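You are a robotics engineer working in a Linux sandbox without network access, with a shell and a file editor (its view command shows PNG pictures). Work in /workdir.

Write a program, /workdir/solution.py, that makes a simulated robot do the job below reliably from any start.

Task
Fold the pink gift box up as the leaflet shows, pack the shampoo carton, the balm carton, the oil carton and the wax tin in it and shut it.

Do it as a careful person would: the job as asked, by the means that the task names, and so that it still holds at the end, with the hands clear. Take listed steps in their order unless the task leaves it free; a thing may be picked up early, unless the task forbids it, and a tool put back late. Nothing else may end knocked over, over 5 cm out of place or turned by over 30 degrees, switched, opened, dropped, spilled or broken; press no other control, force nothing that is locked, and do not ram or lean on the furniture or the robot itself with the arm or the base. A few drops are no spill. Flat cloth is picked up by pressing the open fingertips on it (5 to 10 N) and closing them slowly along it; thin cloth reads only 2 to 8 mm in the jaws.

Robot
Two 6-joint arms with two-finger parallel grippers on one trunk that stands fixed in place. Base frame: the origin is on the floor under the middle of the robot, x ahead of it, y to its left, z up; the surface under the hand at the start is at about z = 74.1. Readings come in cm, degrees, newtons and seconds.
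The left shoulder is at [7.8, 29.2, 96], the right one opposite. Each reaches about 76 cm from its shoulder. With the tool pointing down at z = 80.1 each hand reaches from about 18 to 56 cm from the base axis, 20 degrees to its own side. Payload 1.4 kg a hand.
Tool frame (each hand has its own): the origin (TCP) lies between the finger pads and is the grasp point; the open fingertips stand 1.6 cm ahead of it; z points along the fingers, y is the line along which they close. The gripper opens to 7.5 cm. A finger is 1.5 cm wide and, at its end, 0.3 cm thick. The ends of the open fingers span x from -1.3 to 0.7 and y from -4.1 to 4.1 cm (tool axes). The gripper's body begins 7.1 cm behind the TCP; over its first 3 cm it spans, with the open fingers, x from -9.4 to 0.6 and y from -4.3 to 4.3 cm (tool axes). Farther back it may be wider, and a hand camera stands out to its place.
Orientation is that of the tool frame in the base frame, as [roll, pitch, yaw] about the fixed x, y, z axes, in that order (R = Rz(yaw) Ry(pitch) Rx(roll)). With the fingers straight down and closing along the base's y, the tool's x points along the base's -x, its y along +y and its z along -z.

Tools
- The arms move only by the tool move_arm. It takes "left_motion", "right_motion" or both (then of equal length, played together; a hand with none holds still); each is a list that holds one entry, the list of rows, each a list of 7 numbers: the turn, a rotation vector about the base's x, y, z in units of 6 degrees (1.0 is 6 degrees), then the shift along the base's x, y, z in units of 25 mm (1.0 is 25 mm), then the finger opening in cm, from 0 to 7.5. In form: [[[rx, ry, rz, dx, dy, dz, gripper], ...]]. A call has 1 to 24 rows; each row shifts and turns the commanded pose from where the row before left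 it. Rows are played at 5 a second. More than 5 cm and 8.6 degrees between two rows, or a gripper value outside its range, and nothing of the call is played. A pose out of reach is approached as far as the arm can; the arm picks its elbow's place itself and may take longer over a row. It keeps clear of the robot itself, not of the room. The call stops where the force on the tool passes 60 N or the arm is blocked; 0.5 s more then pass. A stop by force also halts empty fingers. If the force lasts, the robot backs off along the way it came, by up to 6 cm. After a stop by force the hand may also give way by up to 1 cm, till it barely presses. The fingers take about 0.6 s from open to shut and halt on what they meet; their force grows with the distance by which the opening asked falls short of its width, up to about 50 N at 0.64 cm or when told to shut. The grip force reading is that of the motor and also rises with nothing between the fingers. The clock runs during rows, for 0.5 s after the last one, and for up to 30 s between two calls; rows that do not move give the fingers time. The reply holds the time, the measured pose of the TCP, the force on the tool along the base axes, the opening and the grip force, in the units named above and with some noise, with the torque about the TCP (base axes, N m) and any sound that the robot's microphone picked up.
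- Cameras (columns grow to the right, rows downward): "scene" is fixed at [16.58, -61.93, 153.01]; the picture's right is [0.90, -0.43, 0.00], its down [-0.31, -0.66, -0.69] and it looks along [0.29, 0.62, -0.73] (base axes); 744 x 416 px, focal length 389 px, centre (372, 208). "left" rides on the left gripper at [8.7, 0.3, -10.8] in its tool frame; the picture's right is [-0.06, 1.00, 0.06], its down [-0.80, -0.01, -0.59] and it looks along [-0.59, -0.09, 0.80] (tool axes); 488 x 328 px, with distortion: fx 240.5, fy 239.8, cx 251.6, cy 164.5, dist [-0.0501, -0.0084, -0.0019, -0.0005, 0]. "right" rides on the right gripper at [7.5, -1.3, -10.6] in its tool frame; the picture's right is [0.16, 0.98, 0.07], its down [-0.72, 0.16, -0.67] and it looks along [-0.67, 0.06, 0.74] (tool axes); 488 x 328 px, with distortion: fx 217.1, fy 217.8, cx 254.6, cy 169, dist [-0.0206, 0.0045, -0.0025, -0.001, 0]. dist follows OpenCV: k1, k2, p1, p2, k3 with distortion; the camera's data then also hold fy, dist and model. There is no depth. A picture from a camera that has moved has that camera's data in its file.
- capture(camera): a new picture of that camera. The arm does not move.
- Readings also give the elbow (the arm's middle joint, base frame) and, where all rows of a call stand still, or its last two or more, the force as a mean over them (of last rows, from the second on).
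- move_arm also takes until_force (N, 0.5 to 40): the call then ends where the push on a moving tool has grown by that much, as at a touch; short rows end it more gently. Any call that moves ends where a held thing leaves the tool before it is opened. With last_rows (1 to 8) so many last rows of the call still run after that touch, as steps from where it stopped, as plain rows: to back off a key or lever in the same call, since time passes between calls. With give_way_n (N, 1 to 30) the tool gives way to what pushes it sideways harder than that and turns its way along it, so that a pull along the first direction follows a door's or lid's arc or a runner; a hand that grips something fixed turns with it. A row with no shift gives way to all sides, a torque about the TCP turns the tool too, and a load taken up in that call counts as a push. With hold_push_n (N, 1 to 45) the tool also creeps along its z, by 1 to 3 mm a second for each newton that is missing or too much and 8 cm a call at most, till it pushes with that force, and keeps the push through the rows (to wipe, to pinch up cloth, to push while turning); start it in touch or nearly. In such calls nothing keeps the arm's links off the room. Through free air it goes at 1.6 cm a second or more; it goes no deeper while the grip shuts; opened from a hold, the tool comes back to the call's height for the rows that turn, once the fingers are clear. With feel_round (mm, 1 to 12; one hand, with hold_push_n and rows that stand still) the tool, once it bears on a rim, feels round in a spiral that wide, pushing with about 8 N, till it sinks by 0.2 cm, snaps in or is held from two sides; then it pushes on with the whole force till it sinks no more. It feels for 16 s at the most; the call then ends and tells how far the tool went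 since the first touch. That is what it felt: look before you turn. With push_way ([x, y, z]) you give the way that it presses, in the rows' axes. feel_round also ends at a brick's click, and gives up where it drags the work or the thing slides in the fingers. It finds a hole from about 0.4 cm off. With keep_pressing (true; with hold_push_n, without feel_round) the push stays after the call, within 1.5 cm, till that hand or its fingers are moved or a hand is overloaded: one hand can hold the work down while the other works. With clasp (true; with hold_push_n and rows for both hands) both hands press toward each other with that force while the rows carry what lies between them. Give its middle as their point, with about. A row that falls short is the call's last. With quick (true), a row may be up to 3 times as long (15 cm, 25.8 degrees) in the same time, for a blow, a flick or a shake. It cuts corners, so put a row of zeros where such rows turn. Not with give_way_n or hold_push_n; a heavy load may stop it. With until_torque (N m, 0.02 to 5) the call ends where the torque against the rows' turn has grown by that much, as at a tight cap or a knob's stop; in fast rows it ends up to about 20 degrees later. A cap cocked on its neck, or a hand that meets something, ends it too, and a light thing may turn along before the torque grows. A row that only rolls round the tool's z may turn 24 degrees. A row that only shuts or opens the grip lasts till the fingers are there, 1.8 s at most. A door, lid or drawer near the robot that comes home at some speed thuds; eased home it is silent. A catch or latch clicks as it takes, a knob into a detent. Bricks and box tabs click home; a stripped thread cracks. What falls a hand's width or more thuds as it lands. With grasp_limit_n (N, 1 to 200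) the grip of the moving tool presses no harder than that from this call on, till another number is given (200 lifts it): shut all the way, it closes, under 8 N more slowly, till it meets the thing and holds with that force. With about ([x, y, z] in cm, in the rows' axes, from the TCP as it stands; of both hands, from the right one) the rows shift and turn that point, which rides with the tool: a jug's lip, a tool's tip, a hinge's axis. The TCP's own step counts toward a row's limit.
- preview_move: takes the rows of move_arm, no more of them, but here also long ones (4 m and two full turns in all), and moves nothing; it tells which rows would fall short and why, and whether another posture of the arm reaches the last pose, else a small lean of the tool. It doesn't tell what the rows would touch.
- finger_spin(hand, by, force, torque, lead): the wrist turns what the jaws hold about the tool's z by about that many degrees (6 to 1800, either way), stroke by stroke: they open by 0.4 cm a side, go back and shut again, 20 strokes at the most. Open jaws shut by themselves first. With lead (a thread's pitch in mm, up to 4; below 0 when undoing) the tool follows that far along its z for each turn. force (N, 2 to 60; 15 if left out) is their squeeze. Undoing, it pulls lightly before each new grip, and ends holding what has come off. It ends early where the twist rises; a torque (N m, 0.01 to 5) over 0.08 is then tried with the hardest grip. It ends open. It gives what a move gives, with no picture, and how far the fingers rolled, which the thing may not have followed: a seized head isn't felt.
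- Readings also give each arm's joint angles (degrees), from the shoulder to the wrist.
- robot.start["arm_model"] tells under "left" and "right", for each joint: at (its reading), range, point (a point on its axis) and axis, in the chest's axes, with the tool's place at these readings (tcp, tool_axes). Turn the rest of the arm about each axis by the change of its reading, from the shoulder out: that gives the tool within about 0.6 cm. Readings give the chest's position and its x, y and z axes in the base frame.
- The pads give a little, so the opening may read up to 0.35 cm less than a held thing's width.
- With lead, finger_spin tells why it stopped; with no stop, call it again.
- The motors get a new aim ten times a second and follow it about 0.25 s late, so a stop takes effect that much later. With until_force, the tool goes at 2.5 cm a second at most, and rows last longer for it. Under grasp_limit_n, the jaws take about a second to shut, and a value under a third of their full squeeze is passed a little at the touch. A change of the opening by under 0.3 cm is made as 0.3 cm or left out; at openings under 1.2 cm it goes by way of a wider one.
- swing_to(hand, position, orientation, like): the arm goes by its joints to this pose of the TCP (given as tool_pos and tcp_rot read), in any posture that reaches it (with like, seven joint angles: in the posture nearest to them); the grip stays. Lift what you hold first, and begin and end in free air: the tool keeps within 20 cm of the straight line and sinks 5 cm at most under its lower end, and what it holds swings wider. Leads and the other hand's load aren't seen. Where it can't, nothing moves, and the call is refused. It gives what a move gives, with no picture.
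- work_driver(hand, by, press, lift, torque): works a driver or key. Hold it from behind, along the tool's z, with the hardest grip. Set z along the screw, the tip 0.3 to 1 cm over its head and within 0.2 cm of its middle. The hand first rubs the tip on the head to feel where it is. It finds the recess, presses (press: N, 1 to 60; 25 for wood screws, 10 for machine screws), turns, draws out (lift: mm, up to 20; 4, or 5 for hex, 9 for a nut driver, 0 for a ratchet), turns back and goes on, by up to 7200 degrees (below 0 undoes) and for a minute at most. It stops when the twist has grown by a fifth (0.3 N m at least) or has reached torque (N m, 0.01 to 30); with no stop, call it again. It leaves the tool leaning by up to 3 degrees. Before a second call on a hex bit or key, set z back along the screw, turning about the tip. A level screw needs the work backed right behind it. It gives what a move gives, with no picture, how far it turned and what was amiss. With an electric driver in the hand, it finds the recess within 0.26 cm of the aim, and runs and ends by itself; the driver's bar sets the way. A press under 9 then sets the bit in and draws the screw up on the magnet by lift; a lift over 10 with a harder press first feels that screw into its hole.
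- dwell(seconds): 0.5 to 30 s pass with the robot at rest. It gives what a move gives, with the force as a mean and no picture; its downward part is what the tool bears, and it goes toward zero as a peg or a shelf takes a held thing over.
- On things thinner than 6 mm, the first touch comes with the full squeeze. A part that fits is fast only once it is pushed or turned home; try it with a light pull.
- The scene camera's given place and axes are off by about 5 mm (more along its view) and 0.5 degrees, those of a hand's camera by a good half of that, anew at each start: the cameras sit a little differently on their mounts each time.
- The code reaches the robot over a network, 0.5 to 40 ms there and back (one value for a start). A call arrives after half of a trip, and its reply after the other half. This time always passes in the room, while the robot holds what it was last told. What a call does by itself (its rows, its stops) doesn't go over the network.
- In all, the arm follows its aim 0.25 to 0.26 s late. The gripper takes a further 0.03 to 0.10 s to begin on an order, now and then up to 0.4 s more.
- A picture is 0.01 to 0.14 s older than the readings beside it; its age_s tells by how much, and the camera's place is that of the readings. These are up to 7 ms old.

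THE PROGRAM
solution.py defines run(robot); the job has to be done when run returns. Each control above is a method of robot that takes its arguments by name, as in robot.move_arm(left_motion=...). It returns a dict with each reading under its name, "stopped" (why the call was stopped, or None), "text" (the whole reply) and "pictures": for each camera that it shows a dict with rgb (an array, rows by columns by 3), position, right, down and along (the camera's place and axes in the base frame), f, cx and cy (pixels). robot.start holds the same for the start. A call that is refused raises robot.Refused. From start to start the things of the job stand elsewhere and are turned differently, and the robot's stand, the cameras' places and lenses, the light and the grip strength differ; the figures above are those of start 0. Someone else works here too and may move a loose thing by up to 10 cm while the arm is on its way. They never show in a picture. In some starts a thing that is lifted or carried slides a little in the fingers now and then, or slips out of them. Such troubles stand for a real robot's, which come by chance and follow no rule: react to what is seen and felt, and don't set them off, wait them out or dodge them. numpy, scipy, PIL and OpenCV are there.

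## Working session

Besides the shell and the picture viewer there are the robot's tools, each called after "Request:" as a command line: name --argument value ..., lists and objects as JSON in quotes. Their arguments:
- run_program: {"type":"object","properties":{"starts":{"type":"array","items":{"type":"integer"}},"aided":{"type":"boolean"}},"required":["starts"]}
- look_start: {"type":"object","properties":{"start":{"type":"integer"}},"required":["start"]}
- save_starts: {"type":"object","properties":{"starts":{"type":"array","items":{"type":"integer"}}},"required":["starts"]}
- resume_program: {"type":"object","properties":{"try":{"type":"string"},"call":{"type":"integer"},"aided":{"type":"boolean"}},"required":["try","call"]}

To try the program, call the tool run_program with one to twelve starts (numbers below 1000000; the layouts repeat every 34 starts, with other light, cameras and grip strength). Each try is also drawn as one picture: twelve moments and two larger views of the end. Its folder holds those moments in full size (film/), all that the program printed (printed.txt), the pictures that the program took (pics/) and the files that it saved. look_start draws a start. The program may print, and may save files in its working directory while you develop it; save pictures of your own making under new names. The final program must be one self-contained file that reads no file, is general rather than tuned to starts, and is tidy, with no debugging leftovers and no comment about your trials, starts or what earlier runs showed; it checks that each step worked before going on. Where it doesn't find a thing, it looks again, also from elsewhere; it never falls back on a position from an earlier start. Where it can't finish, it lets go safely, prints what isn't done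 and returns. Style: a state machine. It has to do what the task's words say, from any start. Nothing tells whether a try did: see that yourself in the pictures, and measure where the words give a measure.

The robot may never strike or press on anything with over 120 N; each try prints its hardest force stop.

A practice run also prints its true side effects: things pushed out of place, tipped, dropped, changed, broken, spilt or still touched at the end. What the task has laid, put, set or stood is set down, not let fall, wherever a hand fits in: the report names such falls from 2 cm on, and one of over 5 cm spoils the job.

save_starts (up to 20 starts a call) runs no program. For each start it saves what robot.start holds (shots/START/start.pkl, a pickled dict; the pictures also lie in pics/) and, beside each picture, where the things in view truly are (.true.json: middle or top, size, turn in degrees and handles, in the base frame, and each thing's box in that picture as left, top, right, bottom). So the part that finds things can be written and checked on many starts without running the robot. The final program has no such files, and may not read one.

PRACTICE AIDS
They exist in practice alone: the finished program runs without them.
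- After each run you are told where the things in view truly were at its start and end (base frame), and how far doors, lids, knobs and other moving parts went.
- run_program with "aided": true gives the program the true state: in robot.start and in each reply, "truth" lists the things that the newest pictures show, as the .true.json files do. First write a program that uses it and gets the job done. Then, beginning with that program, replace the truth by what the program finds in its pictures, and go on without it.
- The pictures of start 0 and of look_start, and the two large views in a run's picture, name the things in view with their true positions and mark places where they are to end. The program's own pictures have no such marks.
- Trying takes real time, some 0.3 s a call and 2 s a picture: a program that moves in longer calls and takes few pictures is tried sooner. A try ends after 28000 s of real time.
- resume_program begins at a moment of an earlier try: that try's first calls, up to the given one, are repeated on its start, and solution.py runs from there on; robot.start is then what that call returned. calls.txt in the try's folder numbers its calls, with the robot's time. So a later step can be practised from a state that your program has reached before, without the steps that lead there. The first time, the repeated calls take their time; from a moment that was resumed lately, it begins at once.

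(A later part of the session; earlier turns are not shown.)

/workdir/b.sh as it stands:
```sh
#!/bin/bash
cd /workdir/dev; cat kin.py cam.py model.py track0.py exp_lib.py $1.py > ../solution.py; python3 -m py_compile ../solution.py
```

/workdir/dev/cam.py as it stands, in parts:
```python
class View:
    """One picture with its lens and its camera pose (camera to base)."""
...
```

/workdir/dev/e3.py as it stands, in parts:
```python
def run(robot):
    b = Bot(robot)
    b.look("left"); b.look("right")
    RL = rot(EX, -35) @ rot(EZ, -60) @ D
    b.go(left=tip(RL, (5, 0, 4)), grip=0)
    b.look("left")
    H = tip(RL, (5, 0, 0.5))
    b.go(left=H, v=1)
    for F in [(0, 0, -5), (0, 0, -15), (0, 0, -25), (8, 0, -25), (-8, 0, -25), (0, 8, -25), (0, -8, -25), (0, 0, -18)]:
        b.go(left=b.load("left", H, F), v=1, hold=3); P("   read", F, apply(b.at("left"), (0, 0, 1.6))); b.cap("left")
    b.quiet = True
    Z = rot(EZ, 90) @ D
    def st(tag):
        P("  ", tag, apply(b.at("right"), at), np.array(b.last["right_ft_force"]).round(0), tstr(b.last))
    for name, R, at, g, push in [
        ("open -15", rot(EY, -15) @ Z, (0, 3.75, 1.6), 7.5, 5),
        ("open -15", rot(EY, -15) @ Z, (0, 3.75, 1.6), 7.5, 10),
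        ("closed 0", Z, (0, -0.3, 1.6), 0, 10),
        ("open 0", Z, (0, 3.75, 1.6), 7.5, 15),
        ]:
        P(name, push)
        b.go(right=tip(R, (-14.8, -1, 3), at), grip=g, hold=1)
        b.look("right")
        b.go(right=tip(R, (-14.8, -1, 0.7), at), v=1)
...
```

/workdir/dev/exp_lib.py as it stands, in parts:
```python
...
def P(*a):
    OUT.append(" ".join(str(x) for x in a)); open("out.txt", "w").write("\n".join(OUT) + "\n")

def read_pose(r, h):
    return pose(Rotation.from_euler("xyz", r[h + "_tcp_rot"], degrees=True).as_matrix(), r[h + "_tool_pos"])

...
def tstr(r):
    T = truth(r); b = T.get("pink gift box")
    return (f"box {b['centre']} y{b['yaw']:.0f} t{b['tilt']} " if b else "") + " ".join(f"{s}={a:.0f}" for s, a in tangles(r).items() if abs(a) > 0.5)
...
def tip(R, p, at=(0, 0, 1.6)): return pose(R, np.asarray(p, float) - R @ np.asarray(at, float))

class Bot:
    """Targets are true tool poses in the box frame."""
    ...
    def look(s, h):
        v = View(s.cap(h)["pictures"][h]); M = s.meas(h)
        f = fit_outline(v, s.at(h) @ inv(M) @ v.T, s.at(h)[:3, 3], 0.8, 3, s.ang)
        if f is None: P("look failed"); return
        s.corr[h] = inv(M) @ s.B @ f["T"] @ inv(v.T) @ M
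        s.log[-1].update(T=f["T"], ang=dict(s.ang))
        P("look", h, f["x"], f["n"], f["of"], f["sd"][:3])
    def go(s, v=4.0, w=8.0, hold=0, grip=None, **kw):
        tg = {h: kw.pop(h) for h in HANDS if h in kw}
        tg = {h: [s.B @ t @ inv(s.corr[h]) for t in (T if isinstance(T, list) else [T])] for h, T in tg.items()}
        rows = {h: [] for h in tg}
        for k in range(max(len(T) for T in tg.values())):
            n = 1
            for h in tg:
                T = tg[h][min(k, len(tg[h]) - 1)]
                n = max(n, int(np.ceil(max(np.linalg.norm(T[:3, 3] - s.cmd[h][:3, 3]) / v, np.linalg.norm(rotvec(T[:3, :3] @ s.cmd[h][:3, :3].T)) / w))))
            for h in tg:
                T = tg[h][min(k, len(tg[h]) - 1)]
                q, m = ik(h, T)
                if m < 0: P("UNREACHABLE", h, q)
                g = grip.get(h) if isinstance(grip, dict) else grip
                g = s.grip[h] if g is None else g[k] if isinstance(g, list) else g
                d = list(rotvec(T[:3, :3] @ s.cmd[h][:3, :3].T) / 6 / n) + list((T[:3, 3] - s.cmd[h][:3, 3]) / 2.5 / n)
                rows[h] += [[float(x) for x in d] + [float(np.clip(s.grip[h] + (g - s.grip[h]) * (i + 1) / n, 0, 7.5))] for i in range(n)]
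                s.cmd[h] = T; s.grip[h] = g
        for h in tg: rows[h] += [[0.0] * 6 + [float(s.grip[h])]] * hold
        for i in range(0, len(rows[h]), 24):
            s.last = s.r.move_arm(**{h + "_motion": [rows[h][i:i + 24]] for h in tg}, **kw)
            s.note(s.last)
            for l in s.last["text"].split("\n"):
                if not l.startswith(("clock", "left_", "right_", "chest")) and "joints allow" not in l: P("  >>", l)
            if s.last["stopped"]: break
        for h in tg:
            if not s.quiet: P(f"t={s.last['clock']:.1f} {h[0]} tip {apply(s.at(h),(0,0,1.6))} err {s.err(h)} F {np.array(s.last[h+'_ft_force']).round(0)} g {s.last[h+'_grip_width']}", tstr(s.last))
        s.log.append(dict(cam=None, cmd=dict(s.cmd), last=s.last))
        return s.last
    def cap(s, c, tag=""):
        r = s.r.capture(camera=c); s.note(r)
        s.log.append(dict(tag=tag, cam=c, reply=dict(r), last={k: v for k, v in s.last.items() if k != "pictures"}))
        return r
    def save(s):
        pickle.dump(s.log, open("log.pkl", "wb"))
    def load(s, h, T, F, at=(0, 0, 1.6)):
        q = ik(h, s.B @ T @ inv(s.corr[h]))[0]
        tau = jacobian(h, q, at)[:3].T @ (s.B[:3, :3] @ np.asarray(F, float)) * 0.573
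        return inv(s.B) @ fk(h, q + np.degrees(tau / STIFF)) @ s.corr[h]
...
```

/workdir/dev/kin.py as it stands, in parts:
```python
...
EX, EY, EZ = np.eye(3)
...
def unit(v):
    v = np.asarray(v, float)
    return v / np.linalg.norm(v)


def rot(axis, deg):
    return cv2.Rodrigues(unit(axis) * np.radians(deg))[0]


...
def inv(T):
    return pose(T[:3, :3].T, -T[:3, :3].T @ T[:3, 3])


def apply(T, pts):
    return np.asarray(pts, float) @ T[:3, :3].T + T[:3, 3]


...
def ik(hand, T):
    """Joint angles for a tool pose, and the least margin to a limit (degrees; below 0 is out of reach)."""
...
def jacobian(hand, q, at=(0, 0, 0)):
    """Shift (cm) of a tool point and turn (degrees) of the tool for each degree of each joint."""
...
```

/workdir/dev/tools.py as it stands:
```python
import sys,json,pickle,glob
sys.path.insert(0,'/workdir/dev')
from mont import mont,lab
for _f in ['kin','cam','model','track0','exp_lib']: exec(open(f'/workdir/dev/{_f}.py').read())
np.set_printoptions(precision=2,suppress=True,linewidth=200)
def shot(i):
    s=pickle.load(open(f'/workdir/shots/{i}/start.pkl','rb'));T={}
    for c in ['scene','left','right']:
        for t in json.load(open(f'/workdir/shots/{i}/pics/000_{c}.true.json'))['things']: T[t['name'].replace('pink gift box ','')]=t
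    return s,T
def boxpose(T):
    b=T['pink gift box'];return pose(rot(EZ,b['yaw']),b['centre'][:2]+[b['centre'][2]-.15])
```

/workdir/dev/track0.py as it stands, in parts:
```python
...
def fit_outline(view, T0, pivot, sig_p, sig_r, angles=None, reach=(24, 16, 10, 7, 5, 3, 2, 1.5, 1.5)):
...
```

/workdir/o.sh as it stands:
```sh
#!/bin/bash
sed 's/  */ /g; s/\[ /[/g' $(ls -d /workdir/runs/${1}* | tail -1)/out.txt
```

```bash
cd /workdir; ./o.sh | sed 's/box \[[^]]*\]//'
```

```text
look left [0.42 0.35 -0.33 -0.07 0.87 1.23] 271 306 [0.11 0.11 0.1 ]
look right [0.14 0.02 -0.49 -0.71 1.43 -2.1 ] 261 294 [0.12 0.12 0.17]
t=2.5 l tip [5.03 0.24 4.01] err [0.02 0.23 0.02] F [-4. 1. 1.] g 0.0  y1 t0 
look left [-0.21 0.96 -0.05 0.03 0.6 0.77] 128 131 [0.17 0.22 0.07]
t=3.9 l tip [4.91 0.11 0.72] err [-0.09 0.11 0.22] F [-2. 1. 1.] g 0.0  y1 t0 
t=5.9 l tip [4.84 0.18 0.56] err [1.41 -1.07 2.72] F [-1. 2. 7.] g 0.0  y1 t0 
 read (0, 0, -5) [4.84 0.18 0.56]
t=8.4 l tip [4.67 0.23 0.19] err [4.79 -3.7 7.13] F [-1. 3. 19.] g 0.0  y1 t0 
 read (0, 0, -15) [4.67 0.23 0.19]
t=11.0 l tip [4.01 0.51 -0.74] err [8.14 -6.39 10.24] F [1. 3. 30.] g 0.0  y1 t0 
 read (0, 0, -25) [4.01 0.51 -0.74]
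t=13.4 l tip [4.93 0.64 -0.06] err [3.17 -6.03 9.75] F [-5. 1. 29.] g 0.0  y1 t0 
 read (8, 0, -25) [4.93 0.64 -0.06]
t=16.9 l tip [3.63 0.3 -0.8 ] err [13.43 -7.15 10.47] F [6. 5. 33.] g 0.0  y1 t0 
 read (-8, 0, -25) [3.63 0.3 -0.8 ]
t=19.3 l tip [4.14 0.98 -0.89] err [9.16 -9.79 10.75] F [-1. -3. 30.] g 0.0  y1 t0 
 read (0, 8, -25) [4.14 0.98 -0.89]
t=22.2 l tip [4.08 0.09 -0.51] err [7.66 -2.8 9.48] F [1. 11. 29.] g 0.0  y1 t0 
 read (0, -8, -25) [4.08 0.09 -0.51]
t=24.2 l tip [4.54 0.26 0.04] err [5.83 -4.51 8.25] F [1. 1. 23.] g 0.0  y1 t0 
 read (0, 0, -18) [4.54 0.26 0.04]
open -15 5
 >> right hand out of reach, approached as far as the arm can: row 9 (row 9: the arm would meet the other arm; short by 1.1 cm and 4.0 degrees)
look right [-0.18 -0.76 -0.37 -0.02 1.16 0.21] 159 168 [0.04 0.06 0.14]
 touch [-15.17 -3.09 4.97] [-1. -0. 0.]  y1 t0 
 >> right hand out of reach, approached as far as the arm can: row 6 (row 6: the arm would meet the other arm; short by 0.4 cm and 0.0 degrees)
 push [-14.4 -3.14 6.59] [-0. -1. -0.]  y1 t0 
 >> right hand out of reach, approached as far as the arm can: row 2 (row 2: the arm would meet the other arm; short by 0.3 cm and 0.0 degrees)
 up 0.1 [-14.41 -3.12 6.59] [0. -0. -1.]  y1 t0 
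 up 0.2 [-14.41 -3.12 6.59] [0. 1. -1.]  y1 t0 
 up 0.3 [-14.41 -3.12 6.59] [-1. -0. -1.]  y1 t0 
 up 0.4 [-14.41 -3.12 6.59] [1. -1. -0.]  y1 t0 
 up 0.55 [-14.41 -3.12 6.59] [-0. -0. -0.]  y1 t0 
 up 0.7 [-14.41 -3.12 6.59] [0. -0. -1.]  y1 t0 
open -15 10
look right [0.28 0.07 0.07 0.1 -0.02 -0.18] 99 122 [0.04 0.07 0.15]
 touch [-18.03 -4.14 -0.53] [-1. -1. 1.]  y1 t0 
 push [-12.34 -3.11 1.11] [-0. 1. -2.]  y1 t0 
 up 0.1 [-11.96 -2.91 1.54] [-1. -0. -0.]  y1 t0 
 up 0.2 [-11.77 -2.71 1.85] [-0. -0. -1.]  y1 t0 
 up 0.3 [-11.55 -2.51 2.28] [-1. 0. 0.]  y1 t0 
 up 0.4 [-11.36 -2.33 2.64] [-1. 0. -0.]  y1 t0 
 up 0.55 [-11.1 -2.13 3.12] [-1. -1. 0.]  y1 t0 
 up 0.7 [-10.91 -1.91 3.47] [0. 0. -1.]  y1 t0 
closed 0 10
look right [0.12 0.62 -0.33 -3.19 -3.41 -1.38] 47 56 [0.05 0.16 0.22]
 touch [-18.06 -6.04 -1.06] [-2. -1. 2.]  y1 t0 
 push [-11.69 -4.6 -0.18] [0. 1. 0.]  y1 t0 
 up 0.1 [-11.5 -4.41 0.24] [-1. -2. 0.]  y1 t0 
 up 0.2 [-11.26 -4.23 0.51] [1. 0. 0.]  y1 t0 
 up 0.3 [-11.17 -4.15 0.73] [-0. -1. 0.]  y1 t0 
 up 0.4 [-11.06 -4.01 1.11] [-0. -0. -0.]  y1 t0 
 up 0.55 [-10.8 -3.79 1.63] [2. 2. -0.]  y1 t0 
 up 0.7 [-10.66 -3.63 2.04] [-0. 0. -1.]  y1 t0 
open 0 15
look right [-0.45 -0.15 0.9 2.1 -0.25 0.85] 86 104 [0.14 0.06 0.24]
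 >> right hand out of reach, approached as far as the arm can: row 2 (row 2: the arm would meet the other arm; short by 0.5 cm and 0.0 degrees)
 touch [-17.89 -3.95 1.06] [-1. -0. 4.]  y1 t0 
 >> right hand out of reach, approached as far as the arm can: row 1 (row 1: the arm would meet the other arm; short by 0.5 cm and 1.0 degrees)
 push [-17.89 -3.95 1.06] [-2. -1. 4.]  y1 t0 
 up 0.1 [-17.68 -3.78 1.14] [0. 0. -1.]  y1 t0 
 up 0.2 [-17.51 -3.62 1.23] [1. 0. 0.]  y1 t0 
 up 0.3 [-17.55 -3.61 1.52] [-0. 0. -1.]  y1 t0 
 up 0.4 [-17.36 -3.44 2.13] [2. 2. -1.]  y1 t0 
 up 0.55 [-17.21 -3.29 2.9 ] [1. 0. -2.]  y1 t0 
 up 0.7 [-17.09 -3.21 3.62] [-2. -3. -0.]  y1 t0 
 30 [-23. -5.48 -0.06] [2. 2. 6.]  y1 t0 
 50 [-23.54 -6.13 0.25] [-0. 1. 6.]  y1 t0 
 30 [-23.72 -5.93 0.19] [2. 2. 9.]  y1 t0 
 15 [-23.69 -5.87 -0.03] [2. 2. 12.]  y1 t0 
 70 [-22.85 -6.39 0.61] [0. 0. 0.]  y1 t0 
 90 [-21.64 -6.31 0.81] [-1. -0. 1.]  y1 t0 
 60 [-22.8 -6.33 0.39] [2. 1. 2.]  y1 t0 
 40 [-22.89 -6.34 0.1 ] [4. 2. 5.]  y1 t0 
 20 [-22.95 -6.3 -0.21] [4. 2. 10.]  y1 t0 
 90 [-21.59 -6.38 0.89] [-2. -1. -1.]  y1 t0 
 120 [-20.41 -6.4 0.89] [-0. -1. 1.]  y1 t0 
 90 [-21.2 -6.24 0.76] [0. 1. -0.]  y1 t0 
 70 [-22.81 -6.47 0.52] [2. -0. -0.]  y1 t0 
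 40 [-22.94 -6.38 0.09] [4. 2. 6.]  y1 t0 
 y1 t0 
```

```bash
cd /workdir; python3 - <<'E'
import re
s=open('dev/exp_lib.py').read()
s=s.replace('''            if s.last["stopped"]: break
''','''            if s.last["stopped"] or "out of reach" in s.last["text"]:
                s.cap("scene"); s.save(); raise SystemExit
''')
s+='''
def run(robot):
    try: main(robot)
    except SystemExit: P("aborted")
'''
open('dev/exp_lib.py','w').write(s)
s=open('dev/e3.py').read()
s=s.replace('def run','def main').replace('[(0, 0, -5), (0, 0, -15), (0, 0, -25), (8, 0, -25), (-8, 0, -25), (0, 8, -25), (0, -8, -25), (0, 0, -18)]','[(0,0,-12)]').replace('(5, 0,','(7, 1,')
open('dev/e3.py','w').write(s)
E
./b.sh e3
python3 - <<'E'
exec(open('/workdir/dev/tools.py').read())
s,T=shot(15);B=boxpose(T)
L=pickle.load(open(f'/workdir/runs/007_start15/log.pkl','rb'))
h='left'
for e in L[:23]:
    r=e['last']
    if e['cam']=='left':
        v=View(e['reply']['pictures'][h]);Tt=read_pose(r,h)
        f=fit_outline(v,inv(B)@v.T,apply(inv(B),Tt[:3,3]),1.5,4)
        TT=B@f['T']@inv(v.T)@Tt
        print('    true-read q',ik(h,TT)[0]-ik(h,Tt)[0],apply(inv(B)@TT,(0,0,1.6)))
    if e['cam']: continue
    q=ik(h,read_pose(r,h))[0];dq=q-ik(h,e['cmd'][h])[0]
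    J=jacobian(h,q);tau=J[:3].T@r[h+'_ft_force']*0.573+J[3:].T@r[h+'_ft_torque']
    print(dq,tau,(tau/dq*57.3).round(0))
E
```

```text
    true-read q [-1.11  1.4  -0.83  0.23 -0.39  0.11] [-7.36 18.09 19.17]
[-0.12 -0.16  0.13  0.17  0.48  0.51] [ 0.46  0.22  1.08  0.89 -0.2   0.16] [-220.  -77.  477.  298.  -24.   17.]
    true-read q [-1.18  1.52 -2.33  2.56 -0.32  0.22] [4.9  1.41 3.93]
[-0.1  -0.37  0.17  0.4  -0.09  0.12] [ 0.16  0.01  0.49  0.45 -0.08  0.05] [-98.  -1. 162.  65.  52.  25.]
[-0.11 -2.7  -0.73 -0.71 -1.28  0.42] [-0.49 -2.94 -1.3   0.02 -0.26  0.1 ] [249.  62. 102.  -2.  12.  14.]
    true-read q [-0.71  0.74 -1.34  1.65  0.2   1.03] [4.75 0.14 0.7 ]
[-0.6  -6.73 -3.21 -2.55 -5.38  0.96] [-1.   -8.8  -4.23 -0.27 -1.04  0.18] [95. 75. 76.  6. 11. 10.]
    true-read q [-1.11  0.59 -1.57  1.78 -0.35  0.96] [4.85 0.29 0.66]
[ -0.96 -10.32  -5.35  -4.07  -9.18   1.48] [ -1.56 -13.89  -7.15  -0.78  -1.7    0.39] [93. 77. 77. 11. 11. 15.]
    true-read q [-1.39 -0.59 -1.32  1.2  -0.46  0.86] [4.82 0.48 0.67]
[  0.65  -9.15  -3.92   2.15 -11.77   3.25] [  1.14 -12.46  -5.28   0.37  -2.45   0.69] [100.  78.  77.  10.  12.  12.]
    true-read q [-0.79  0.26 -1.33  1.81 -0.75  1.  ] [4.86 0.38 0.65]
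[ -2.99 -11.83  -7.31 -10.44  -7.05   0.78] [ -3.98 -16.25  -9.29  -1.77  -1.32   0.15] [76. 79. 73. 10. 11. 11.]
    true-read q [-1.63 -0.51 -1.63  1.03 -0.22  0.88] [4.83 0.39 0.67]
[  1.13 -10.88  -6.48  -7.48 -13.77   2.7 ] [  1.34 -14.27  -7.51  -0.95  -2.71   0.6 ] [68. 75. 66.  7. 11. 13.]
    true-read q [-0.92 -0.05 -2.51  1.68 -0.88  0.87] [4.96 0.37 0.63]
[-3.81 -9.41 -4.45 -1.1  -6.11  1.66] [ -4.83 -12.96  -5.68   0.16  -0.76   0.26] [73. 79. 73. -8.  7.  9.]
    true-read q [-1.68 -0.32 -1.38  1.69 -0.41  0.64] [4.83 0.42 0.67]
[-1.21 -7.68 -3.89 -3.32 -8.    1.7 ] [ -0.64 -11.15  -6.    -0.88  -1.55   0.29] [30. 83. 88. 15. 11. 10.]
    true-read q [-1.36  0.73 -2.11  2.11 -0.67  0.58] [4.96 0.37 0.67]
[-1.21 -7.7  -3.85 -3.35 -7.99  1.7 ] [ -1.16 -10.97  -5.82  -0.78  -1.36   0.27] [55. 82. 87. 13. 10.  9.]
```

Request:
run_program --starts '[15]' --aided true

```text
start 15: the program ran to its end; ended at 64 s after 64 calls; force stops 0; side effects: care box is still touched; picture: runs/008_start15/film.png
truly, at the start (base frame, cm): pink gift box middle [43.2, 0.6, 73.3], turned 1.0 degrees; shampoo carton middle [47.1, 37.3, 74.3], turned 18.0 degrees; pink gift box inside top [43.2, 0.7, 73.5], turned 1.0 degrees; balm carton middle [61.7, -30.0, 74.3], turned 77.0 degrees; oil carton middle [29.0, -41.9, 74.3], turned 81.0 degrees; wax tin middle [27.2, 32.5, 74.3], turned -140.0 degrees; pink gift box left lid wing middle [32.3, 21.2, 73.3], turned to 0.0 degrees (shut 90.0, open 0.0); pink gift box lid middle [42.9, 21.1, 73.3], turned to 0.0 degrees (shut 90.0, open 0.0); pink gift box left back ear middle [31.5, 10.8, 73.3], turned to 0.0 degrees (shut 90.0, open 0.0); pink gift box back wall middle [43.0, 11.1, 73.3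], turned to -0.0 degrees (shut 90.0, open 0.0); pink gift box left front ear middle [31.9, -10.4, 73.3], turned to -0.0 degrees (shut 90.0, open 0.0); pink gift box lid flap middle [42.7, 30.6, 73.3], turned to 0.0 degrees (shut 90.0, open 0.0); pink gift box wall top middle [43.5, -12.6, 73.3], turned to -0.0 degrees (shut 90.0, open 0.0); pink gift box inner wall middle [43.5, -15.3, 73.3], turned to 0.0 degrees (shut 90.0, open 0.0); pink gift box front wall middle [43.4, -10.0, 73.3], turned to -0.0 degrees (shut 90.0, open 0.0); pink gift box left side middle [31.7, 0.4, 73.3], turned to 0.0 degrees (shut 90.0, open 0.0)
truly, at the end (base frame, cm): pink gift box middle [43.3, 0.5, 73.3], turned 1.0 degrees; shampoo carton middle [47.1, 37.3, 74.3], turned 18.0 degrees; pink gift box inside top [43.3, 0.7, 73.5], turned 1.0 degrees; balm carton middle [61.7, -30.0, 74.3], turned 77.0 degrees; oil carton middle [29.0, -41.9, 74.3], turned 81.0 degrees; wax tin middle [27.2, 32.5, 74.3], turned -140.0 degrees; pink gift box right side middle [54.8, 0.7, 73.4], turned to 1.4 degrees (shut 90.0, open 0.0); pink gift box left side middle [31.7, 0.4, 73.3], turned to -0.0 degrees (shut 90.0, open 0.0); pink gift box right back ear middle [54.6, 11.2, 73.4], turned to 0.0 degrees (shut 90.0, open 0.0); pink gift box left front ear middle [31.9, -10.4, 73.3], turned to -0.0 degrees (shut 90.0, open 0.0); pink gift box back wall middle [43.1, 11.1, 73.3], turned to 0.1 degrees (shut 90.0, open 0.0); pink gift box front wall middle [43.4, -10.0, 73.3], turned to 0.1 degrees (shut 90.0, open 0.0); pink gift box left back ear middle [31.6, 10.8, 73.3], turned to 0.0 degrees (shut 90.0, open 0.0); pink gift box right front ear middle [54.9, -10.0, 73.4], turned to 0.0 degrees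 (shut 90.0, open 0.0); pink gift box wall top middle [43.5, -12.7, 73.3], turned to 0.0 degrees (shut 90.0, open 0.0); pink gift box inner wall middle [43.5, -15.3, 73.3], turned to 0.0 degrees (shut 90.0, open 0.0)
truly, parts that move: pink gift box left lid wing turns from 90 (shut) to 0 (open) degrees: 0 at the start, 0 to 0 on the way, 0 at the end; pink gift box lid turns from 90 (shut) to 0 (open) degrees: 0 at the start, 0 to 0 on the way, -0 at the end; pink gift box left back ear turns from 90 (shut) to 0 (open) degrees: 0 at the start, 0 to 0 on the way, 0 at the end; pink gift box back wall turns from 90 (shut) to 0 (open) degrees: -0 at the start, -0 to 0.5 on the way, 0.1 at the end; pink gift box left front ear turns from 90 (shut) to 0 (open) degrees: -0 at the start, -0 to -0 on the way, -0 at the end; pink gift box lid flap turns from 90 (shut) to 0 (open) degrees: 0 at the start, 0 to 0 on the way, 0 at the end; pink gift box wall top turns from 90 (shut) to 0 (open) degrees: -0 at the start, -0 to -0 on the way, 0 at the end; pink gift box inner wall turns from 90 (shut) to 0 (open) degrees: 0 at the start, 0 to 0 on the way, 0 at the end
```

```bash
cd /workdir; ./o.sh | sed 's/box \[[^]]*\]//'
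```

```text
look left [0.42 0.35 -0.33 -0.07 0.87 1.23] 271 306 [0.11 0.11 0.1 ]
look right [0.14 0.02 -0.48 -0.71 1.45 -2.11] 265 294 [0.12 0.12 0.17]
t=2.5 l tip [7.25 1.27 4.14] err [0.24 0.27 0.14] F [2. -1. 0.] g 0.0  y1 t0 
look left [-0.45 0.78 -0.04 0.34 0.59 0.68] 135 137 [0.13 0.1 0.09]
t=3.9 l tip [6.98 1.16 0.76] err [-0.02 0.15 0.27] F [-1. -0. 0.] g 0.0  y1 t0 
t=6.9 l tip [6.85 1.26 0.27] err [3.92 -2.66 6.11] F [-1. 2. 15.] g 0.0  y1 t0 
 read (0, 0, -12) [6.85 1.26 0.27]
open -15 5
look right [-0.01 -1.12 -0.19 -0.9 2.55 0.28] 115 128 [0.03 0.03 0.09]
 touch [-14.61 -0.87 -0.19] [-1. -1. 6.]  y1 t0 
 push [-13.77 -0.99 -0.09] [-4. -1. 1.]  y1 t0 
 up 0.1 [-13.75 -0.99 -0.04] [-4. -0. -0.]  y1 t0 
 up 0.2 [-13.73 -0.98 0.12] [-3. 0. -1.]  y1 t0 side-=2
 up 0.3 [-13.73 -0.99 0.12] [-4. -1. -2.]  y1 t0 side-=2
 up 0.4 [-13.73 -0.99 0.12] [-4. -1. -2.]  y1 t0 side-=2
 up 0.55 [-13.7 -0.97 0.23] [-3. 1. -2.]  y1 t0 side-=3
 up 0.7 [-13.7 -0.97 0.3 ] [-5. -0. -2.]  y1 t0 side-=4
open -15 10
look right [-0.04 -0.03 0.05 -0.23 0.09 0.07] 101 114 [0.03 0.21 0.26]
 touch [-14.84 -0.79 -0.12] [-2. 0. 4.]  y1 t0 side-=1
 push [-13.66 -1. 0.06] [-8. -3. 1.]  y1 t0 side-=2
 up 0.1 [-13.62 -0.96 0.15] [-7. -0. -1.]  y1 t0 side-=3
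 up 0.2 [-13.6 -0.98 0.26] [-7. -2. -2.]  y1 t0 side-=4
 up 0.3 [-13.58 -0.98 0.41] [-6. 0. -2.]  y1 t0 side-=6
 up 0.4 [-13.54 -0.98 0.62] [-6. -1. -2.]  y1 t0 side-=7
 up 0.55 [-13.48 -0.94 0.9 ] [-8. 1. -2.]  y1 t1 side-=8
 up 0.7 [-13.41 -0.94 1.39] [-8. 1. -2.]  y1 t1 side-=10 side+=2
 30 [-12.82 -1.65 1.62] [0. 0. -1.]  y1 t0 side+=1
 50 [-11.83 -1.98 2.36] [-2. -1. 1.]  y1 t0 side+=1
 30 [-12.32 -1.87 1.84] [-0. -0. 0.]  y1 t0 side+=1
 15 [-12.59 -1.83 1.26] [2. 0. 1.]  y1 t0 side+=1
 70 [-10.52 -1.94 3.15] [-1. -0. 0.]  y1 t0 side+=1
 90 [-9.16 -1.76 3.81] [-0. -0. -0.]  y1 t0 side+=1
 60 [-11.03 -2.03 2.81] [2. 2. 1.]  y1 t0 side+=1
 40 [-11.98 -1.99 2.02] [-0. 1. -0.]  y1 t0 side+=1
 20 [-12.48 -1.74 1.43] [1. 0. 0.]  y1 t0 side+=1
 90 [-9.24 -1.8 3.66] [-1. -1. 0.]  y1 t0 side+=1
 120 [-7.36 -1.82 3.12] [-1. -0. -0.]  y1 t0 side+=1
 90 [-9.21 -2.11 3.23] [1. 1. -1.]  y1 t0 side+=1
 70 [-10.51 -2.15 2.95] [1. 0. -0.]  y1 t0 side+=1
 40 [-12.05 -2.1 1.93] [2. 2. 0.]  y1 t0 side+=1
 y1 t0 side+=1
```

```bash
cd /workdir; sed -i 's/^STIFF = .*/STIFF = np.array([70.0, 70, 70, 10, 10, 10])/' dev/exp_lib.py; cat > dev/e4.py <<'E'
def main(robot):
    b = Bot(robot)
    b.look("left"); b.look("right")
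    RL = rot(EX, -40) @ rot(EZ, -60) @ D
    b.go(left=tip(RL, (-1, 6, 4)), grip=0)
    b.look("left")
    H = tip(RL, (-1, 6, 0.5))
    b.go(left=H, v=1)
    b.go(left=b.load("left", H, (0, 0, -12)), v=1)
    b.quiet = True
    Z = rot(EZ, 90) @ D
    def st(tag):
        P("  ", tag, apply(b.at("right"), at), np.array(b.last["right_ft_force"]).round(1), tstr(b.last))
    R, at = rot(EY, -20) @ Z, (0, -0.3, 1.6)
    y = 0
    b.go(right=tip(R, (-14.8, y, 3), at), grip=0, hold=1)
    R, at = rot(EY, -15) @ Z, (0, -3.75, 1.6)
    b.go(right=tip(R, (-15.2, y, 3), at), grip=7.5, hold=1)
    b.look("right")
    R, at = rot(EY, -15) @ Z, (0, 2, 1.6)
    b.go(right=tip(R, (-14.8, y, 0.7), at), v=1, grip=4)
    b.go(right=tip(R, (-14.8, y, -0.8), at), v=0.5); st("touch")
    z0 = apply(b.at("right"), at)[2]
    def arc(a, rad): return np.array([-9.16 - rad * np.cos(np.radians(a)), y, z0 + rad * np.sin(np.radians(a))])
    b.go(right=b.load("right", tip(R, arc(0, 4.7), at), (7, 0, -1), at), v=0.5); st("push")
    for a, f in [(5, 7), (10, 7), (15, 7), (20, 7), (25, 6), (30, 5), (40, 4), (50, 2), (50, 0)]:
        b.go(right=b.load("right", tip(R, arc(a, 4.5), at), f * unit(arc(a, 0) - arc(a, 1)), at), v=0.5, hold=2); st(a)
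        b.cap("right")
    for a, rad in [(50, 3.6), (30, 3.6), (15, 3.6), (70, 3.6), (90, 3.6), (60, 3.6), (40, 3.6), (20, 3.6), (90, 3.6), (120, 3.6), (90, 3.6), (70, 3.6), (40, 3.6), (140, 3.6), (90, 3.6), (40, 3.6)]:
        r = b.go(right=tip(R, arc(a, rad), at), v=0.7, hold=2); st(a)
        b.cap("right")
    robot.dwell(seconds=10); P(tstr(b.cap("right")))
    robot.dwell(seconds=30); P(tstr(b.cap("scene")))
    b.save()
E
./b.sh e4
```

```text
(no output)
```

Request:
run_program --starts '[15]' --aided true

```text
start 15: the program ran to its end; ended at 41 s after 51 calls; force stops 0; side effects: care box is still touched; picture: runs/009_start15/film.png
truly, at the start (base frame, cm): pink gift box middle [43.2, 0.6, 73.3], turned 1.0 degrees; shampoo carton middle [47.1, 37.3, 74.3], turned 18.0 degrees; pink gift box inside top [43.2, 0.7, 73.5], turned 1.0 degrees; balm carton middle [61.7, -30.0, 74.3], turned 77.0 degrees; oil carton middle [29.0, -41.9, 74.3], turned 81.0 degrees; wax tin middle [27.2, 32.5, 74.3], turned -140.0 degrees; pink gift box left lid wing middle [32.3, 21.2, 73.3], turned to 0.0 degrees (shut 90.0, open 0.0); pink gift box lid middle [42.9, 21.1, 73.3], turned to 0.0 degrees (shut 90.0, open 0.0); pink gift box left back ear middle [31.5, 10.8, 73.3], turned to 0.0 degrees (shut 90.0, open 0.0); pink gift box back wall middle [43.0, 11.1, 73.3], turned to -0.0 degrees (shut 90.0, open 0.0); pink gift box left front ear middle [31.9, -10.4, 73.3], turned to -0.0 degrees (shut 90.0, open 0.0); pink gift box lid flap middle [42.7, 30.6, 73.3], turned to 0.0 degrees (shut 90.0, open 0.0); pink gift box wall top middle [43.5, -12.6, 73.3], turned to -0.0 degrees (shut 90.0, open 0.0); pink gift box inner wall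 middle [43.5, -15.3, 73.3], turned to 0.0 degrees (shut 90.0, open 0.0); pink gift box front wall middle [43.4, -10.0, 73.3], turned to -0.0 degrees (shut 90.0, open 0.0); pink gift box left side middle [31.7, 0.4, 73.3], turned to 0.0 degrees (shut 90.0, open 0.0)
truly, at the end (base frame, cm): pink gift box middle [43.2, 0.6, 73.3], turned 1.0 degrees; shampoo carton middle [47.1, 37.3, 74.3], turned 18.0 degrees; pink gift box inside top [43.2, 0.7, 73.5], turned 1.0 degrees; balm carton middle [61.7, -30.0, 74.3], turned 77.0 degrees; oil carton middle [29.0, -41.9, 74.3], turned 81.0 degrees; wax tin middle [27.2, 32.5, 74.3], turned -140.0 degrees; pink gift box back wall middle [43.0, 11.1, 73.3], turned to 0.0 degrees (shut 90.0, open 0.0); pink gift box left side middle [31.7, 0.4, 73.3], turned to 0.1 degrees (shut 90.0, open 0.0); pink gift box left back ear middle [31.5, 10.8, 73.3], turned to 0.0 degrees (shut 90.0, open 0.0); pink gift box left front ear middle [31.9, -10.4, 73.3], turned to -0.0 degrees (shut 90.0, open 0.0); pink gift box lid middle [42.9, 21.1, 73.3], turned to -0.0 degrees (shut 90.0, open 0.0); pink gift box right back ear middle [54.5, 11.2, 73.3], turned to 0.0 degrees (shut 90.0, open 0.0); pink gift box front wall middle [43.4, -10.0, 73.3], turned to -0.0 degrees (shut 90.0, open 0.0); pink gift box right side middle [54.7, 0.8, 73.3], turned to 0.0 degrees (shut 90.0, open 0.0); pink gift box wall top middle [43.5, -12.7, 73.3], turned to 0.0 degrees (shut 90.0, open 0.0); pink gift box left lid wing middle [32.3, 21.2, 73.3], turned to 0.0 degrees (shut 90.0, open 0.0)
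truly, parts that move: pink gift box left lid wing turns from 90 (shut) to 0 (open) degrees: 0 at the start, 0 to 0 on the way, 0 at the end; pink gift box lid turns from 90 (shut) to 0 (open) degrees: 0 at the start, 0 to 0 on the way, -0 at the end; pink gift box left back ear turns from 90 (shut) to 0 (open) degrees: 0 at the start, 0 to 0 on the way, 0 at the end; pink gift box back wall turns from 90 (shut) to 0 (open) degrees: -0 at the start, -0 to -0 on the way, 0 at the end; pink gift box left front ear turns from 90 (shut) to 0 (open) degrees: -0 at the start, -0 to -0 on the way, -0 at the end; pink gift box lid flap turns from 90 (shut) to 0 (open) degrees: 0 at the start, 0 to 0 on the way, 0 at the end; pink gift box wall top turns from 90 (shut) to 0 (open) degrees: -0 at the start, -0 to -0 on the way, 0 at the end; pink gift box inner wall turns from 90 (shut) to 0 (open) degrees: 0 at the start, 0 to 0 on the way, 0 at the end
```

```bash
cd /workdir; ./o.sh | sed 's/box \[[^]]*\]//'
```

```text
look left [0.42 0.35 -0.33 -0.07 0.88 1.23] 271 306 [0.11 0.11 0.1 ]
look right [0.14 0.02 -0.48 -0.71 1.45 -2.11] 264 294 [0.12 0.12 0.17]
t=2.5 l tip [-1.27 5.92 3.98] err [-0.27 -0.09 -0.02] F [-1. 0. 2.] g 0.0  y1 t0 
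look left [-0.25 0.46 0.06 -0.3 0.69 0.32] 157 172 [0.1 0.08 0.04]
t=3.9 l tip [-1.06 6.04 0.76] err [-0.06 0.04 0.26] F [1. 0. 1.] g 0.0  y1 t0 
t=5.7 l tip [-1.19 6.23 0.43] err [2.95 -2.79 4.05] F [-1. 1. 13.] g 0.0  y1 t0 
look right [0.22 -0.75 -0.59 -1.34 -0.04 0.09] 53 69 [0.16 0.54 0.36]
 touch [-14.74 0.15 -0.5 ] [-0.6 -0.2 0.5]  y1 t0 
 push [-9.68 1.17 0.87] [-0.1 -0.1 0.1]  y1 t0 
 5 [-9.55 0.89 0.91] [-0.1 -0.9 -0.2]  y1 t0 
 10 [-9.52 0.88 1.19] [-0.6 -0.6 -1. ]  y1 t0 
 15 [-9.49 0.92 1.45] [0. 0.1 -0.5]  y1 t0 
 20 [-9.64 0.58 1.54] [-0.8 0.3 -0.2]  y1 t0 
 25 [-10.24 0.33 1.51] [0.4 0.6 -1.1]  y1 t0 
 30 [-10.64 0.26 1.64] [0.3 0.9 0.3]  y1 t0 
 40 [-11.12 0.09 2.04] [0.4 0.7 -0.4]  y1 t0 
 50 [-11.57 -0.03 2.58] [0.5 -0.3 -1. ]  y1 t0 
 50 [-12.06 -0.21 2.65] [-0.5 -0.7 -1. ]  y1 t0 
 50 [-11.52 0.09 2.5 ] [-0.1 -0.2 0.5]  y1 t0 
 30 [-12.06 -0.01 1.56] [1. -0.6 -0.2]  y1 t0 
 15 [-12.5 0.01 0.73] [0.7 -0.1 0.1]  y1 t0 
 70 [-10.65 -0.2 2.49] [-0.2 0. -0.8]  y1 t0 
 90 [-9.11 0.1 3.33] [-0.7 -1.1 -0.2]  y1 t0 
 60 [-10.99 -0.17 2.28] [0.8 0.8 1. ]  y1 t0 
 40 [-11.89 -0.11 1.54] [0.3 0.4 -0.5]  y1 t0 
 20 [-12.43 0.27 0.99] [-0.2 -0.8 0.9]  y1 t0 
 90 [-9.14 0.07 3.25] [-0.7 -0.9 0.3]  y1 t0 
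 >> right hand out of reach, approached as far as the arm can: row 2 (row 2: the arm would meet the other arm; short by 0.3 cm and 0.0 degrees)
aborted
```

```bash
cd /workdir; python3 - <<'E'
s=open('dev/e4.py').read()
s=s.replace("(-1, 6,","(0, 7,").replace("y = 0","y = -2")
s=s.replace('''    R, at = rot(EY, -20) @ Z, (0, -0.3, 1.6)
''','').replace('''    b.go(right=tip(R, (-14.8, y, 3), at), grip=0, hold=1)
''','').replace("(0, -3.75, 1.6)","(0, 3.75, 1.6)")
s=s.replace('b.go(right=tip(R, (-14.8, y, -0.8), at), v=0.5)','b.go(right=b.load("right",tip(R, (-14.8, y, -0.5), at),(0,0,-4),at), v=0.5)')
s=s.replace("(0, 2, 1.6)","(0, 1.5, 1.6)").replace("grip=4","grip=3")
s=s.replace('''    for a, rad in [(50, 3.6)''','''    for a, rad in [(50, 3.6)''')
open('dev/e4.py','w').write(s)
E
./b.sh e4
```

```text
(no output)
```

Request:
run_program --starts '[15]' --aided true

```text
start 15: the program ran to its end; ended at 93 s after 66 calls; force stops 0; side effects: care box is still touched; care box back is still touched; picture: runs/010_start15/film.png
truly, at the start (base frame, cm): pink gift box middle [43.2, 0.6, 73.3], turned 1.0 degrees; shampoo carton middle [47.1, 37.3, 74.3], turned 18.0 degrees; pink gift box inside top [43.2, 0.7, 73.5], turned 1.0 degrees; balm carton middle [61.7, -30.0, 74.3], turned 77.0 degrees; oil carton middle [29.0, -41.9, 74.3], turned 81.0 degrees; wax tin middle [27.2, 32.5, 74.3], turned -140.0 degrees; pink gift box left lid wing middle [32.3, 21.2, 73.3], turned to 0.0 degrees (shut 90.0, open 0.0); pink gift box lid middle [42.9, 21.1, 73.3], turned to 0.0 degrees (shut 90.0, open 0.0); pink gift box left back ear middle [31.5, 10.8, 73.3], turned to 0.0 degrees (shut 90.0, open 0.0); pink gift box back wall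 middle [43.0, 11.1, 73.3], turned to -0.0 degrees (shut 90.0, open 0.0); pink gift box left front ear middle [31.9, -10.4, 73.3], turned to -0.0 degrees (shut 90.0, open 0.0); pink gift box lid flap middle [42.7, 30.6, 73.3], turned to 0.0 degrees (shut 90.0, open 0.0); pink gift box wall top middle [43.5, -12.6, 73.3], turned to -0.0 degrees (shut 90.0, open 0.0); pink gift box inner wall middle [43.5, -15.3, 73.3], turned to 0.0 degrees (shut 90.0, open 0.0); pink gift box front wall middle [43.4, -10.0, 73.3], turned to -0.0 degrees (shut 90.0, open 0.0); pink gift box left side middle [31.7, 0.4, 73.3], turned to 0.0 degrees (shut 90.0, open 0.0)
truly, at the end (base frame, cm): pink gift box middle [43.4, 0.6, 73.3], turned 2.0 degrees; shampoo carton middle [47.1, 37.3, 74.3], turned 18.0 degrees; pink gift box inside top [43.4, 0.7, 73.5], turned 2.0 degrees; balm carton middle [61.7, -30.0, 74.3], turned 77.0 degrees; oil carton middle [29.0, -41.9, 74.3], turned 81.0 degrees; wax tin middle [27.2, 32.5, 74.3], turned -140.0 degrees; pink gift box back wall middle [43.1, 11.1, 73.3], turned to 0.2 degrees (shut 90.0, open 0.0); pink gift box left side middle [31.8, 0.2, 73.4], turned to 0.8 degrees (shut 90.0, open 0.0); pink gift box left front ear middle [32.2, -10.5, 73.4], turned to -0.1 degrees (shut 90.0, open 0.0); pink gift box left back ear middle [31.6, 10.7, 73.4], turned to 0.9 degrees (shut 90.0, open 0.0); pink gift box lid middle [42.8, 21.1, 73.3], turned to -0.0 degrees (shut 90.0, open 0.0); pink gift box right back ear middle [54.6, 11.3, 73.4], turned to 0.8 degrees (shut 90.0, open 0.0); pink gift box front wall middle [43.6, -10.0, 73.4], turned to -0.4 degrees (shut 90.0, open 0.0); pink gift box right side middle [54.9, 0.9, 73.3], turned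 to -0.0 degrees (shut 90.0, open 0.0); pink gift box wall top middle [43.7, -12.7, 73.3], turned to -0.0 degrees (shut 90.0, open 0.0); pink gift box left lid wing middle [32.3, 21.1, 73.3], turned to 0.0 degrees (shut 90.0, open 0.0)
truly, parts that move: pink gift box left lid wing turns from 90 (shut) to 0 (open) degrees: 0 at the start, 0 to 0 on the way, 0 at the end; pink gift box lid turns from 90 (shut) to 0 (open) degrees: 0 at the start, 0 to 0 on the way, -0 at the end; pink gift box left back ear turns from 90 (shut) to 0 (open) degrees: 0 at the start, 0 to 2.8 on the way, 0.9 at the end; pink gift box back wall turns from 90 (shut) to 0 (open) degrees: -0 at the start, -0 to 3.3 on the way, 0.2 at the end; pink gift box left front ear turns from 90 (shut) to 0 (open) degrees: -0 at the start, -0.1 to -0 on the way, -0.1 at the end; pink gift box lid flap turns from 90 (shut) to 0 (open) degrees: 0 at the start, 0 to 0 on the way, -0 at the end; pink gift box wall top turns from 90 (shut) to 0 (open) degrees: -0 at the start, -0.1 to -0 on the way, -0 at the end; pink gift box inner wall turns from 90 (shut) to 0 (open) degrees: 0 at the start, 0 to 0 on the way, -0 at the end
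```

```bash
cd /workdir; ./o.sh | sed 's/box \[[^]]*\]//' | tail -n +7
```

```text
look right [-0.06 -1.14 -0.13 -0.88 2.49 0.17] 121 138 [0.02 0.04 0.09]
 touch [-15.06 -2.25 -0.22] [-0.9 -0.4 5.6]  y1 t0 
 push [-13.68 -2.39 -0.02] [-6.9 1.8 2.1]  y1 t0 
 5 [-13.65 -2.43 0.04] [-6. -1.6 -0.1]  y1 t0 
 10 [-13.63 -2.46 0.05] [-6.9 0.2 -1.4]  y1 t0 
 15 [-13.61 -2.47 0.18] [-5.8 -1.2 0.1]  y1 t0 side-=2
 20 [-13.59 -2.5 0.34] [-5.5 0.2 -1.6]  y1 t1 side-=2 bear-=1 bear+=1 back=1
 25 [-13.62 -2.47 0.58] [-4.2 -0.4 -1.5]  y1 t2 side-=3 bear-=2 bear+=2 back=2
 30 [-13.61 -2.46 0.93] [-3.4 -0.3 -1.9]  y2 t3 side-=4 bear-=3 bear+=3 back=3
 40 [-12.24 -2.56 1.66] [-0.8 -0.5 -1.1]  y2 t0 side-=1 bear-=1 bear+=1
 50 [-11.64 -2.12 2.82] [-1.1 -2.1 -1. ]  y2 t0 side-=1 bear-=1 bear+=1
 50 [-12.03 -2.16 2.95] [0.1 0.9 0.5]  y2 t0 side-=1 bear-=1 bear+=1
 50 [-11.54 -2.06 2.73] [1.1 -0.8 -0.1]  y2 t0 side-=1 bear-=1 bear+=1
 30 [-12.02 -1.95 1.96] [1. -0.2 1. ]  y2 t0 side-=1 bear-=1 bear+=1
 15 [-12.54 -1.89 0.97] [-0.2 -0.5 -0.3]  y2 t0 side-=1 bear-=1 bear+=1
 70 [-10.53 -2.2 2.81] [0. 0.3 -0.7]  y2 t0 side-=1 bear-=1 bear+=1
 90 [-9. -1.9 3.66] [-0.5 0. 0.1]  y2 t0 side-=1 bear-=1 bear+=1
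 60 [-10.99 -2.11 2.67] [1.6 1.1 -0.2]  y2 t0 side-=1 bear-=1 bear+=1
 40 [-11.91 -2.1 1.9 ] [-1.1 -0.1 -0.1]  y2 t0 side-=1 bear-=1 bear+=1
 20 [-12.4 -1.83 1.4 ] [-0.2 0.1 0.7]  y2 t0 side-=1 bear-=1 bear+=1
 90 [-9.15 -1.99 3.58] [-1.1 -1.2 -0.2]  y2 t0 side-=1 bear-=1 bear+=1
 120 [-7.41 -2.04 3.08] [-1. -0.4 -0.5]  y2 t0 side-=1 bear-=1 bear+=1
 90 [-9.04 -2.06 3.16] [1.6 0.6 0.1]  y2 t0 side-=1 bear-=1 bear+=1
 70 [-10.4 -2.1 2.92] [0.5 1.1 0.7]  y2 t0 side-=1 bear-=1 bear+=1
 40 [-11.92 -2.08 1.95] [1.2 0.3 0.4]  y2 t0 side-=1 bear-=1 bear+=1
 140 [-6.37 -1.91 2.24] [0.3 -2. 0.4]  y2 t0 side-=1 bear-=1 bear+=1
 90 [-9.19 -2.08 3.14] [1.4 1.1 -0.7]  y2 t0 side-=1 bear-=1 bear+=1
 40 [-11.96 -2.22 1.79] [1. 0.6 -0.2]  y2 t0 side-=1 bear-=1 bear+=1
 y2 t0 side-=1 bear-=1 bear+=1
 y2 t0 side-=1 bear-=1 bear+=1
```

```bash
cd /workdir; python3 - <<'E'
s=open('dev/e4.py').read()
s=s.replace("(0, 7,","(-1, 2,").replace("rot(EX, -40) @ rot(EZ, -60) @ D","rot(EX, -45) @ rot(EZ, -15) @ D")
s=s.replace("rot(EY, -15) @ Z","rot(EY, -12) @ rot(EX, 30) @ Z").replace("(0, 3.75, 1.6)","(0.5, 3.75, 1.6)").replace("(0, 1.5, 1.6)","(0.5, 1.5, 1.6)")
s=s.replace('''    b.look("left"); b.look("right")
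''','''    b.look("left"); b.look("right")
    t = time.time(); P(robot.preview_move(right_motion=[[[0, 0, 0, 0, 12, 0, 0]]])); P(robot.preview_move(right_motion=[[[0, 0, 0, 0, 2, 0, 0]] * 6]), time.time() - t)
''')
s=s.replace("f * unit(arc(a, 0) - arc(a, 1))","f * unit(arc(a, 0) - arc(a, 1)) + min(a / 4, 2.5) * unit(arc(a + 90, 1) - arc(a, 0))")
open('dev/e4.py','w').write(s)
E
./b.sh e4
```

```text
(no output)
```

Request:
run_program --starts '[15]' --aided true

```text
start 15: the program ran to its end; ended at 95 s after 68 calls; force stops 0; side effects: care box is still touched; picture: runs/011_start15/film.png
truly, at the start (base frame, cm): pink gift box middle [43.2, 0.6, 73.3], turned 1.0 degrees; shampoo carton middle [47.1, 37.3, 74.3], turned 18.0 degrees; pink gift box inside top [43.2, 0.7, 73.5], turned 1.0 degrees; balm carton middle [61.7, -30.0, 74.3], turned 77.0 degrees; oil carton middle [29.0, -41.9, 74.3], turned 81.0 degrees; wax tin middle [27.2, 32.5, 74.3], turned -140.0 degrees; pink gift box left lid wing middle [32.3, 21.2, 73.3], turned to 0.0 degrees (shut 90.0, open 0.0); pink gift box lid middle [42.9, 21.1, 73.3], turned to 0.0 degrees (shut 90.0, open 0.0); pink gift box left back ear middle [31.5, 10.8, 73.3], turned to 0.0 degrees (shut 90.0, open 0.0); pink gift box back wall middle [43.0, 11.1, 73.3], turned to -0.0 degrees (shut 90.0, open 0.0); pink gift box left front ear middle [31.9, -10.4, 73.3], turned to -0.0 degrees (shut 90.0, open 0.0); pink gift box lid flap middle [42.7, 30.6, 73.3], turned to 0.0 degrees (shut 90.0, open 0.0); pink gift box wall top middle [43.5, -12.6, 73.3], turned to -0.0 degrees (shut 90.0, open 0.0); pink gift box inner wall middle [43.5, -15.3, 73.3], turned to 0.0 degrees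 (shut 90.0, open 0.0); pink gift box front wall middle [43.4, -10.0, 73.3], turned to -0.0 degrees (shut 90.0, open 0.0); pink gift box left side middle [31.7, 0.4, 73.3], turned to 0.0 degrees (shut 90.0, open 0.0)
truly, at the end (base frame, cm): pink gift box middle [43.3, 0.6, 73.3], turned 1.0 degrees; shampoo carton middle [47.1, 37.3, 74.3], turned 18.0 degrees; pink gift box inside top [43.3, 0.7, 73.5], turned 1.0 degrees; balm carton middle [61.7, -30.0, 74.3], turned 77.0 degrees; oil carton middle [29.0, -41.9, 74.3], turned 81.0 degrees; wax tin middle [27.2, 32.5, 74.3], turned -140.0 degrees; pink gift box left side middle [31.7, 0.3, 73.3], turned to 0.0 degrees (shut 90.0, open 0.0); pink gift box back wall middle [43.1, 11.1, 73.3], turned to 0.0 degrees (shut 90.0, open 0.0); pink gift box left front ear middle [32.0, -10.4, 73.3], turned to 0.0 degrees (shut 90.0, open 0.0); pink gift box left back ear middle [31.6, 10.8, 73.3], turned to 0.0 degrees (shut 90.0, open 0.0); pink gift box right side middle [54.8, 0.8, 73.3], turned to 0.0 degrees (shut 90.0, open 0.0); pink gift box front wall middle [43.5, -10.0, 73.3], turned to -0.0 degrees (shut 90.0, open 0.0); pink gift box right back ear middle [54.5, 11.3, 73.3], turned to 0.0 degrees (shut 90.0, open 0.0); pink gift box wall top middle [43.5, -12.6, 73.3], turned to -0.0 degrees (shut 90.0, open 0.0); pink gift box lid middle [42.9, 21.1, 73.3], turned to -0.0 degrees (shut 90.0, open 0.0); pink gift box inner wall middle [43.6, -15.3, 73.3], turned to 0.0 degrees (shut 90.0, open 0.0)
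truly, parts that move: pink gift box left lid wing turns from 90 (shut) to 0 (open) degrees: 0 at the start, 0 to 0 on the way, 0 at the end; pink gift box lid turns from 90 (shut) to 0 (open) degrees: 0 at the start, 0 to 0 on the way, -0 at the end; pink gift box left back ear turns from 90 (shut) to 0 (open) degrees: 0 at the start, 0 to 0 on the way, 0 at the end; pink gift box back wall turns from 90 (shut) to 0 (open) degrees: -0 at the start, -0 to -0 on the way, 0 at the end; pink gift box left front ear turns from 90 (shut) to 0 (open) degrees: -0 at the start, -0 to -0 on the way, 0 at the end; pink gift box lid flap turns from 90 (shut) to 0 (open) degrees: 0 at the start, 0 to 0 on the way, 0 at the end; pink gift box wall top turns from 90 (shut) to 0 (open) degrees: -0 at the start, -0 to -0 on the way, -0 at the end; pink gift box inner wall turns from 90 (shut) to 0 (open) degrees: 0 at the start, 0 to 0 on the way, 0 at the end
```

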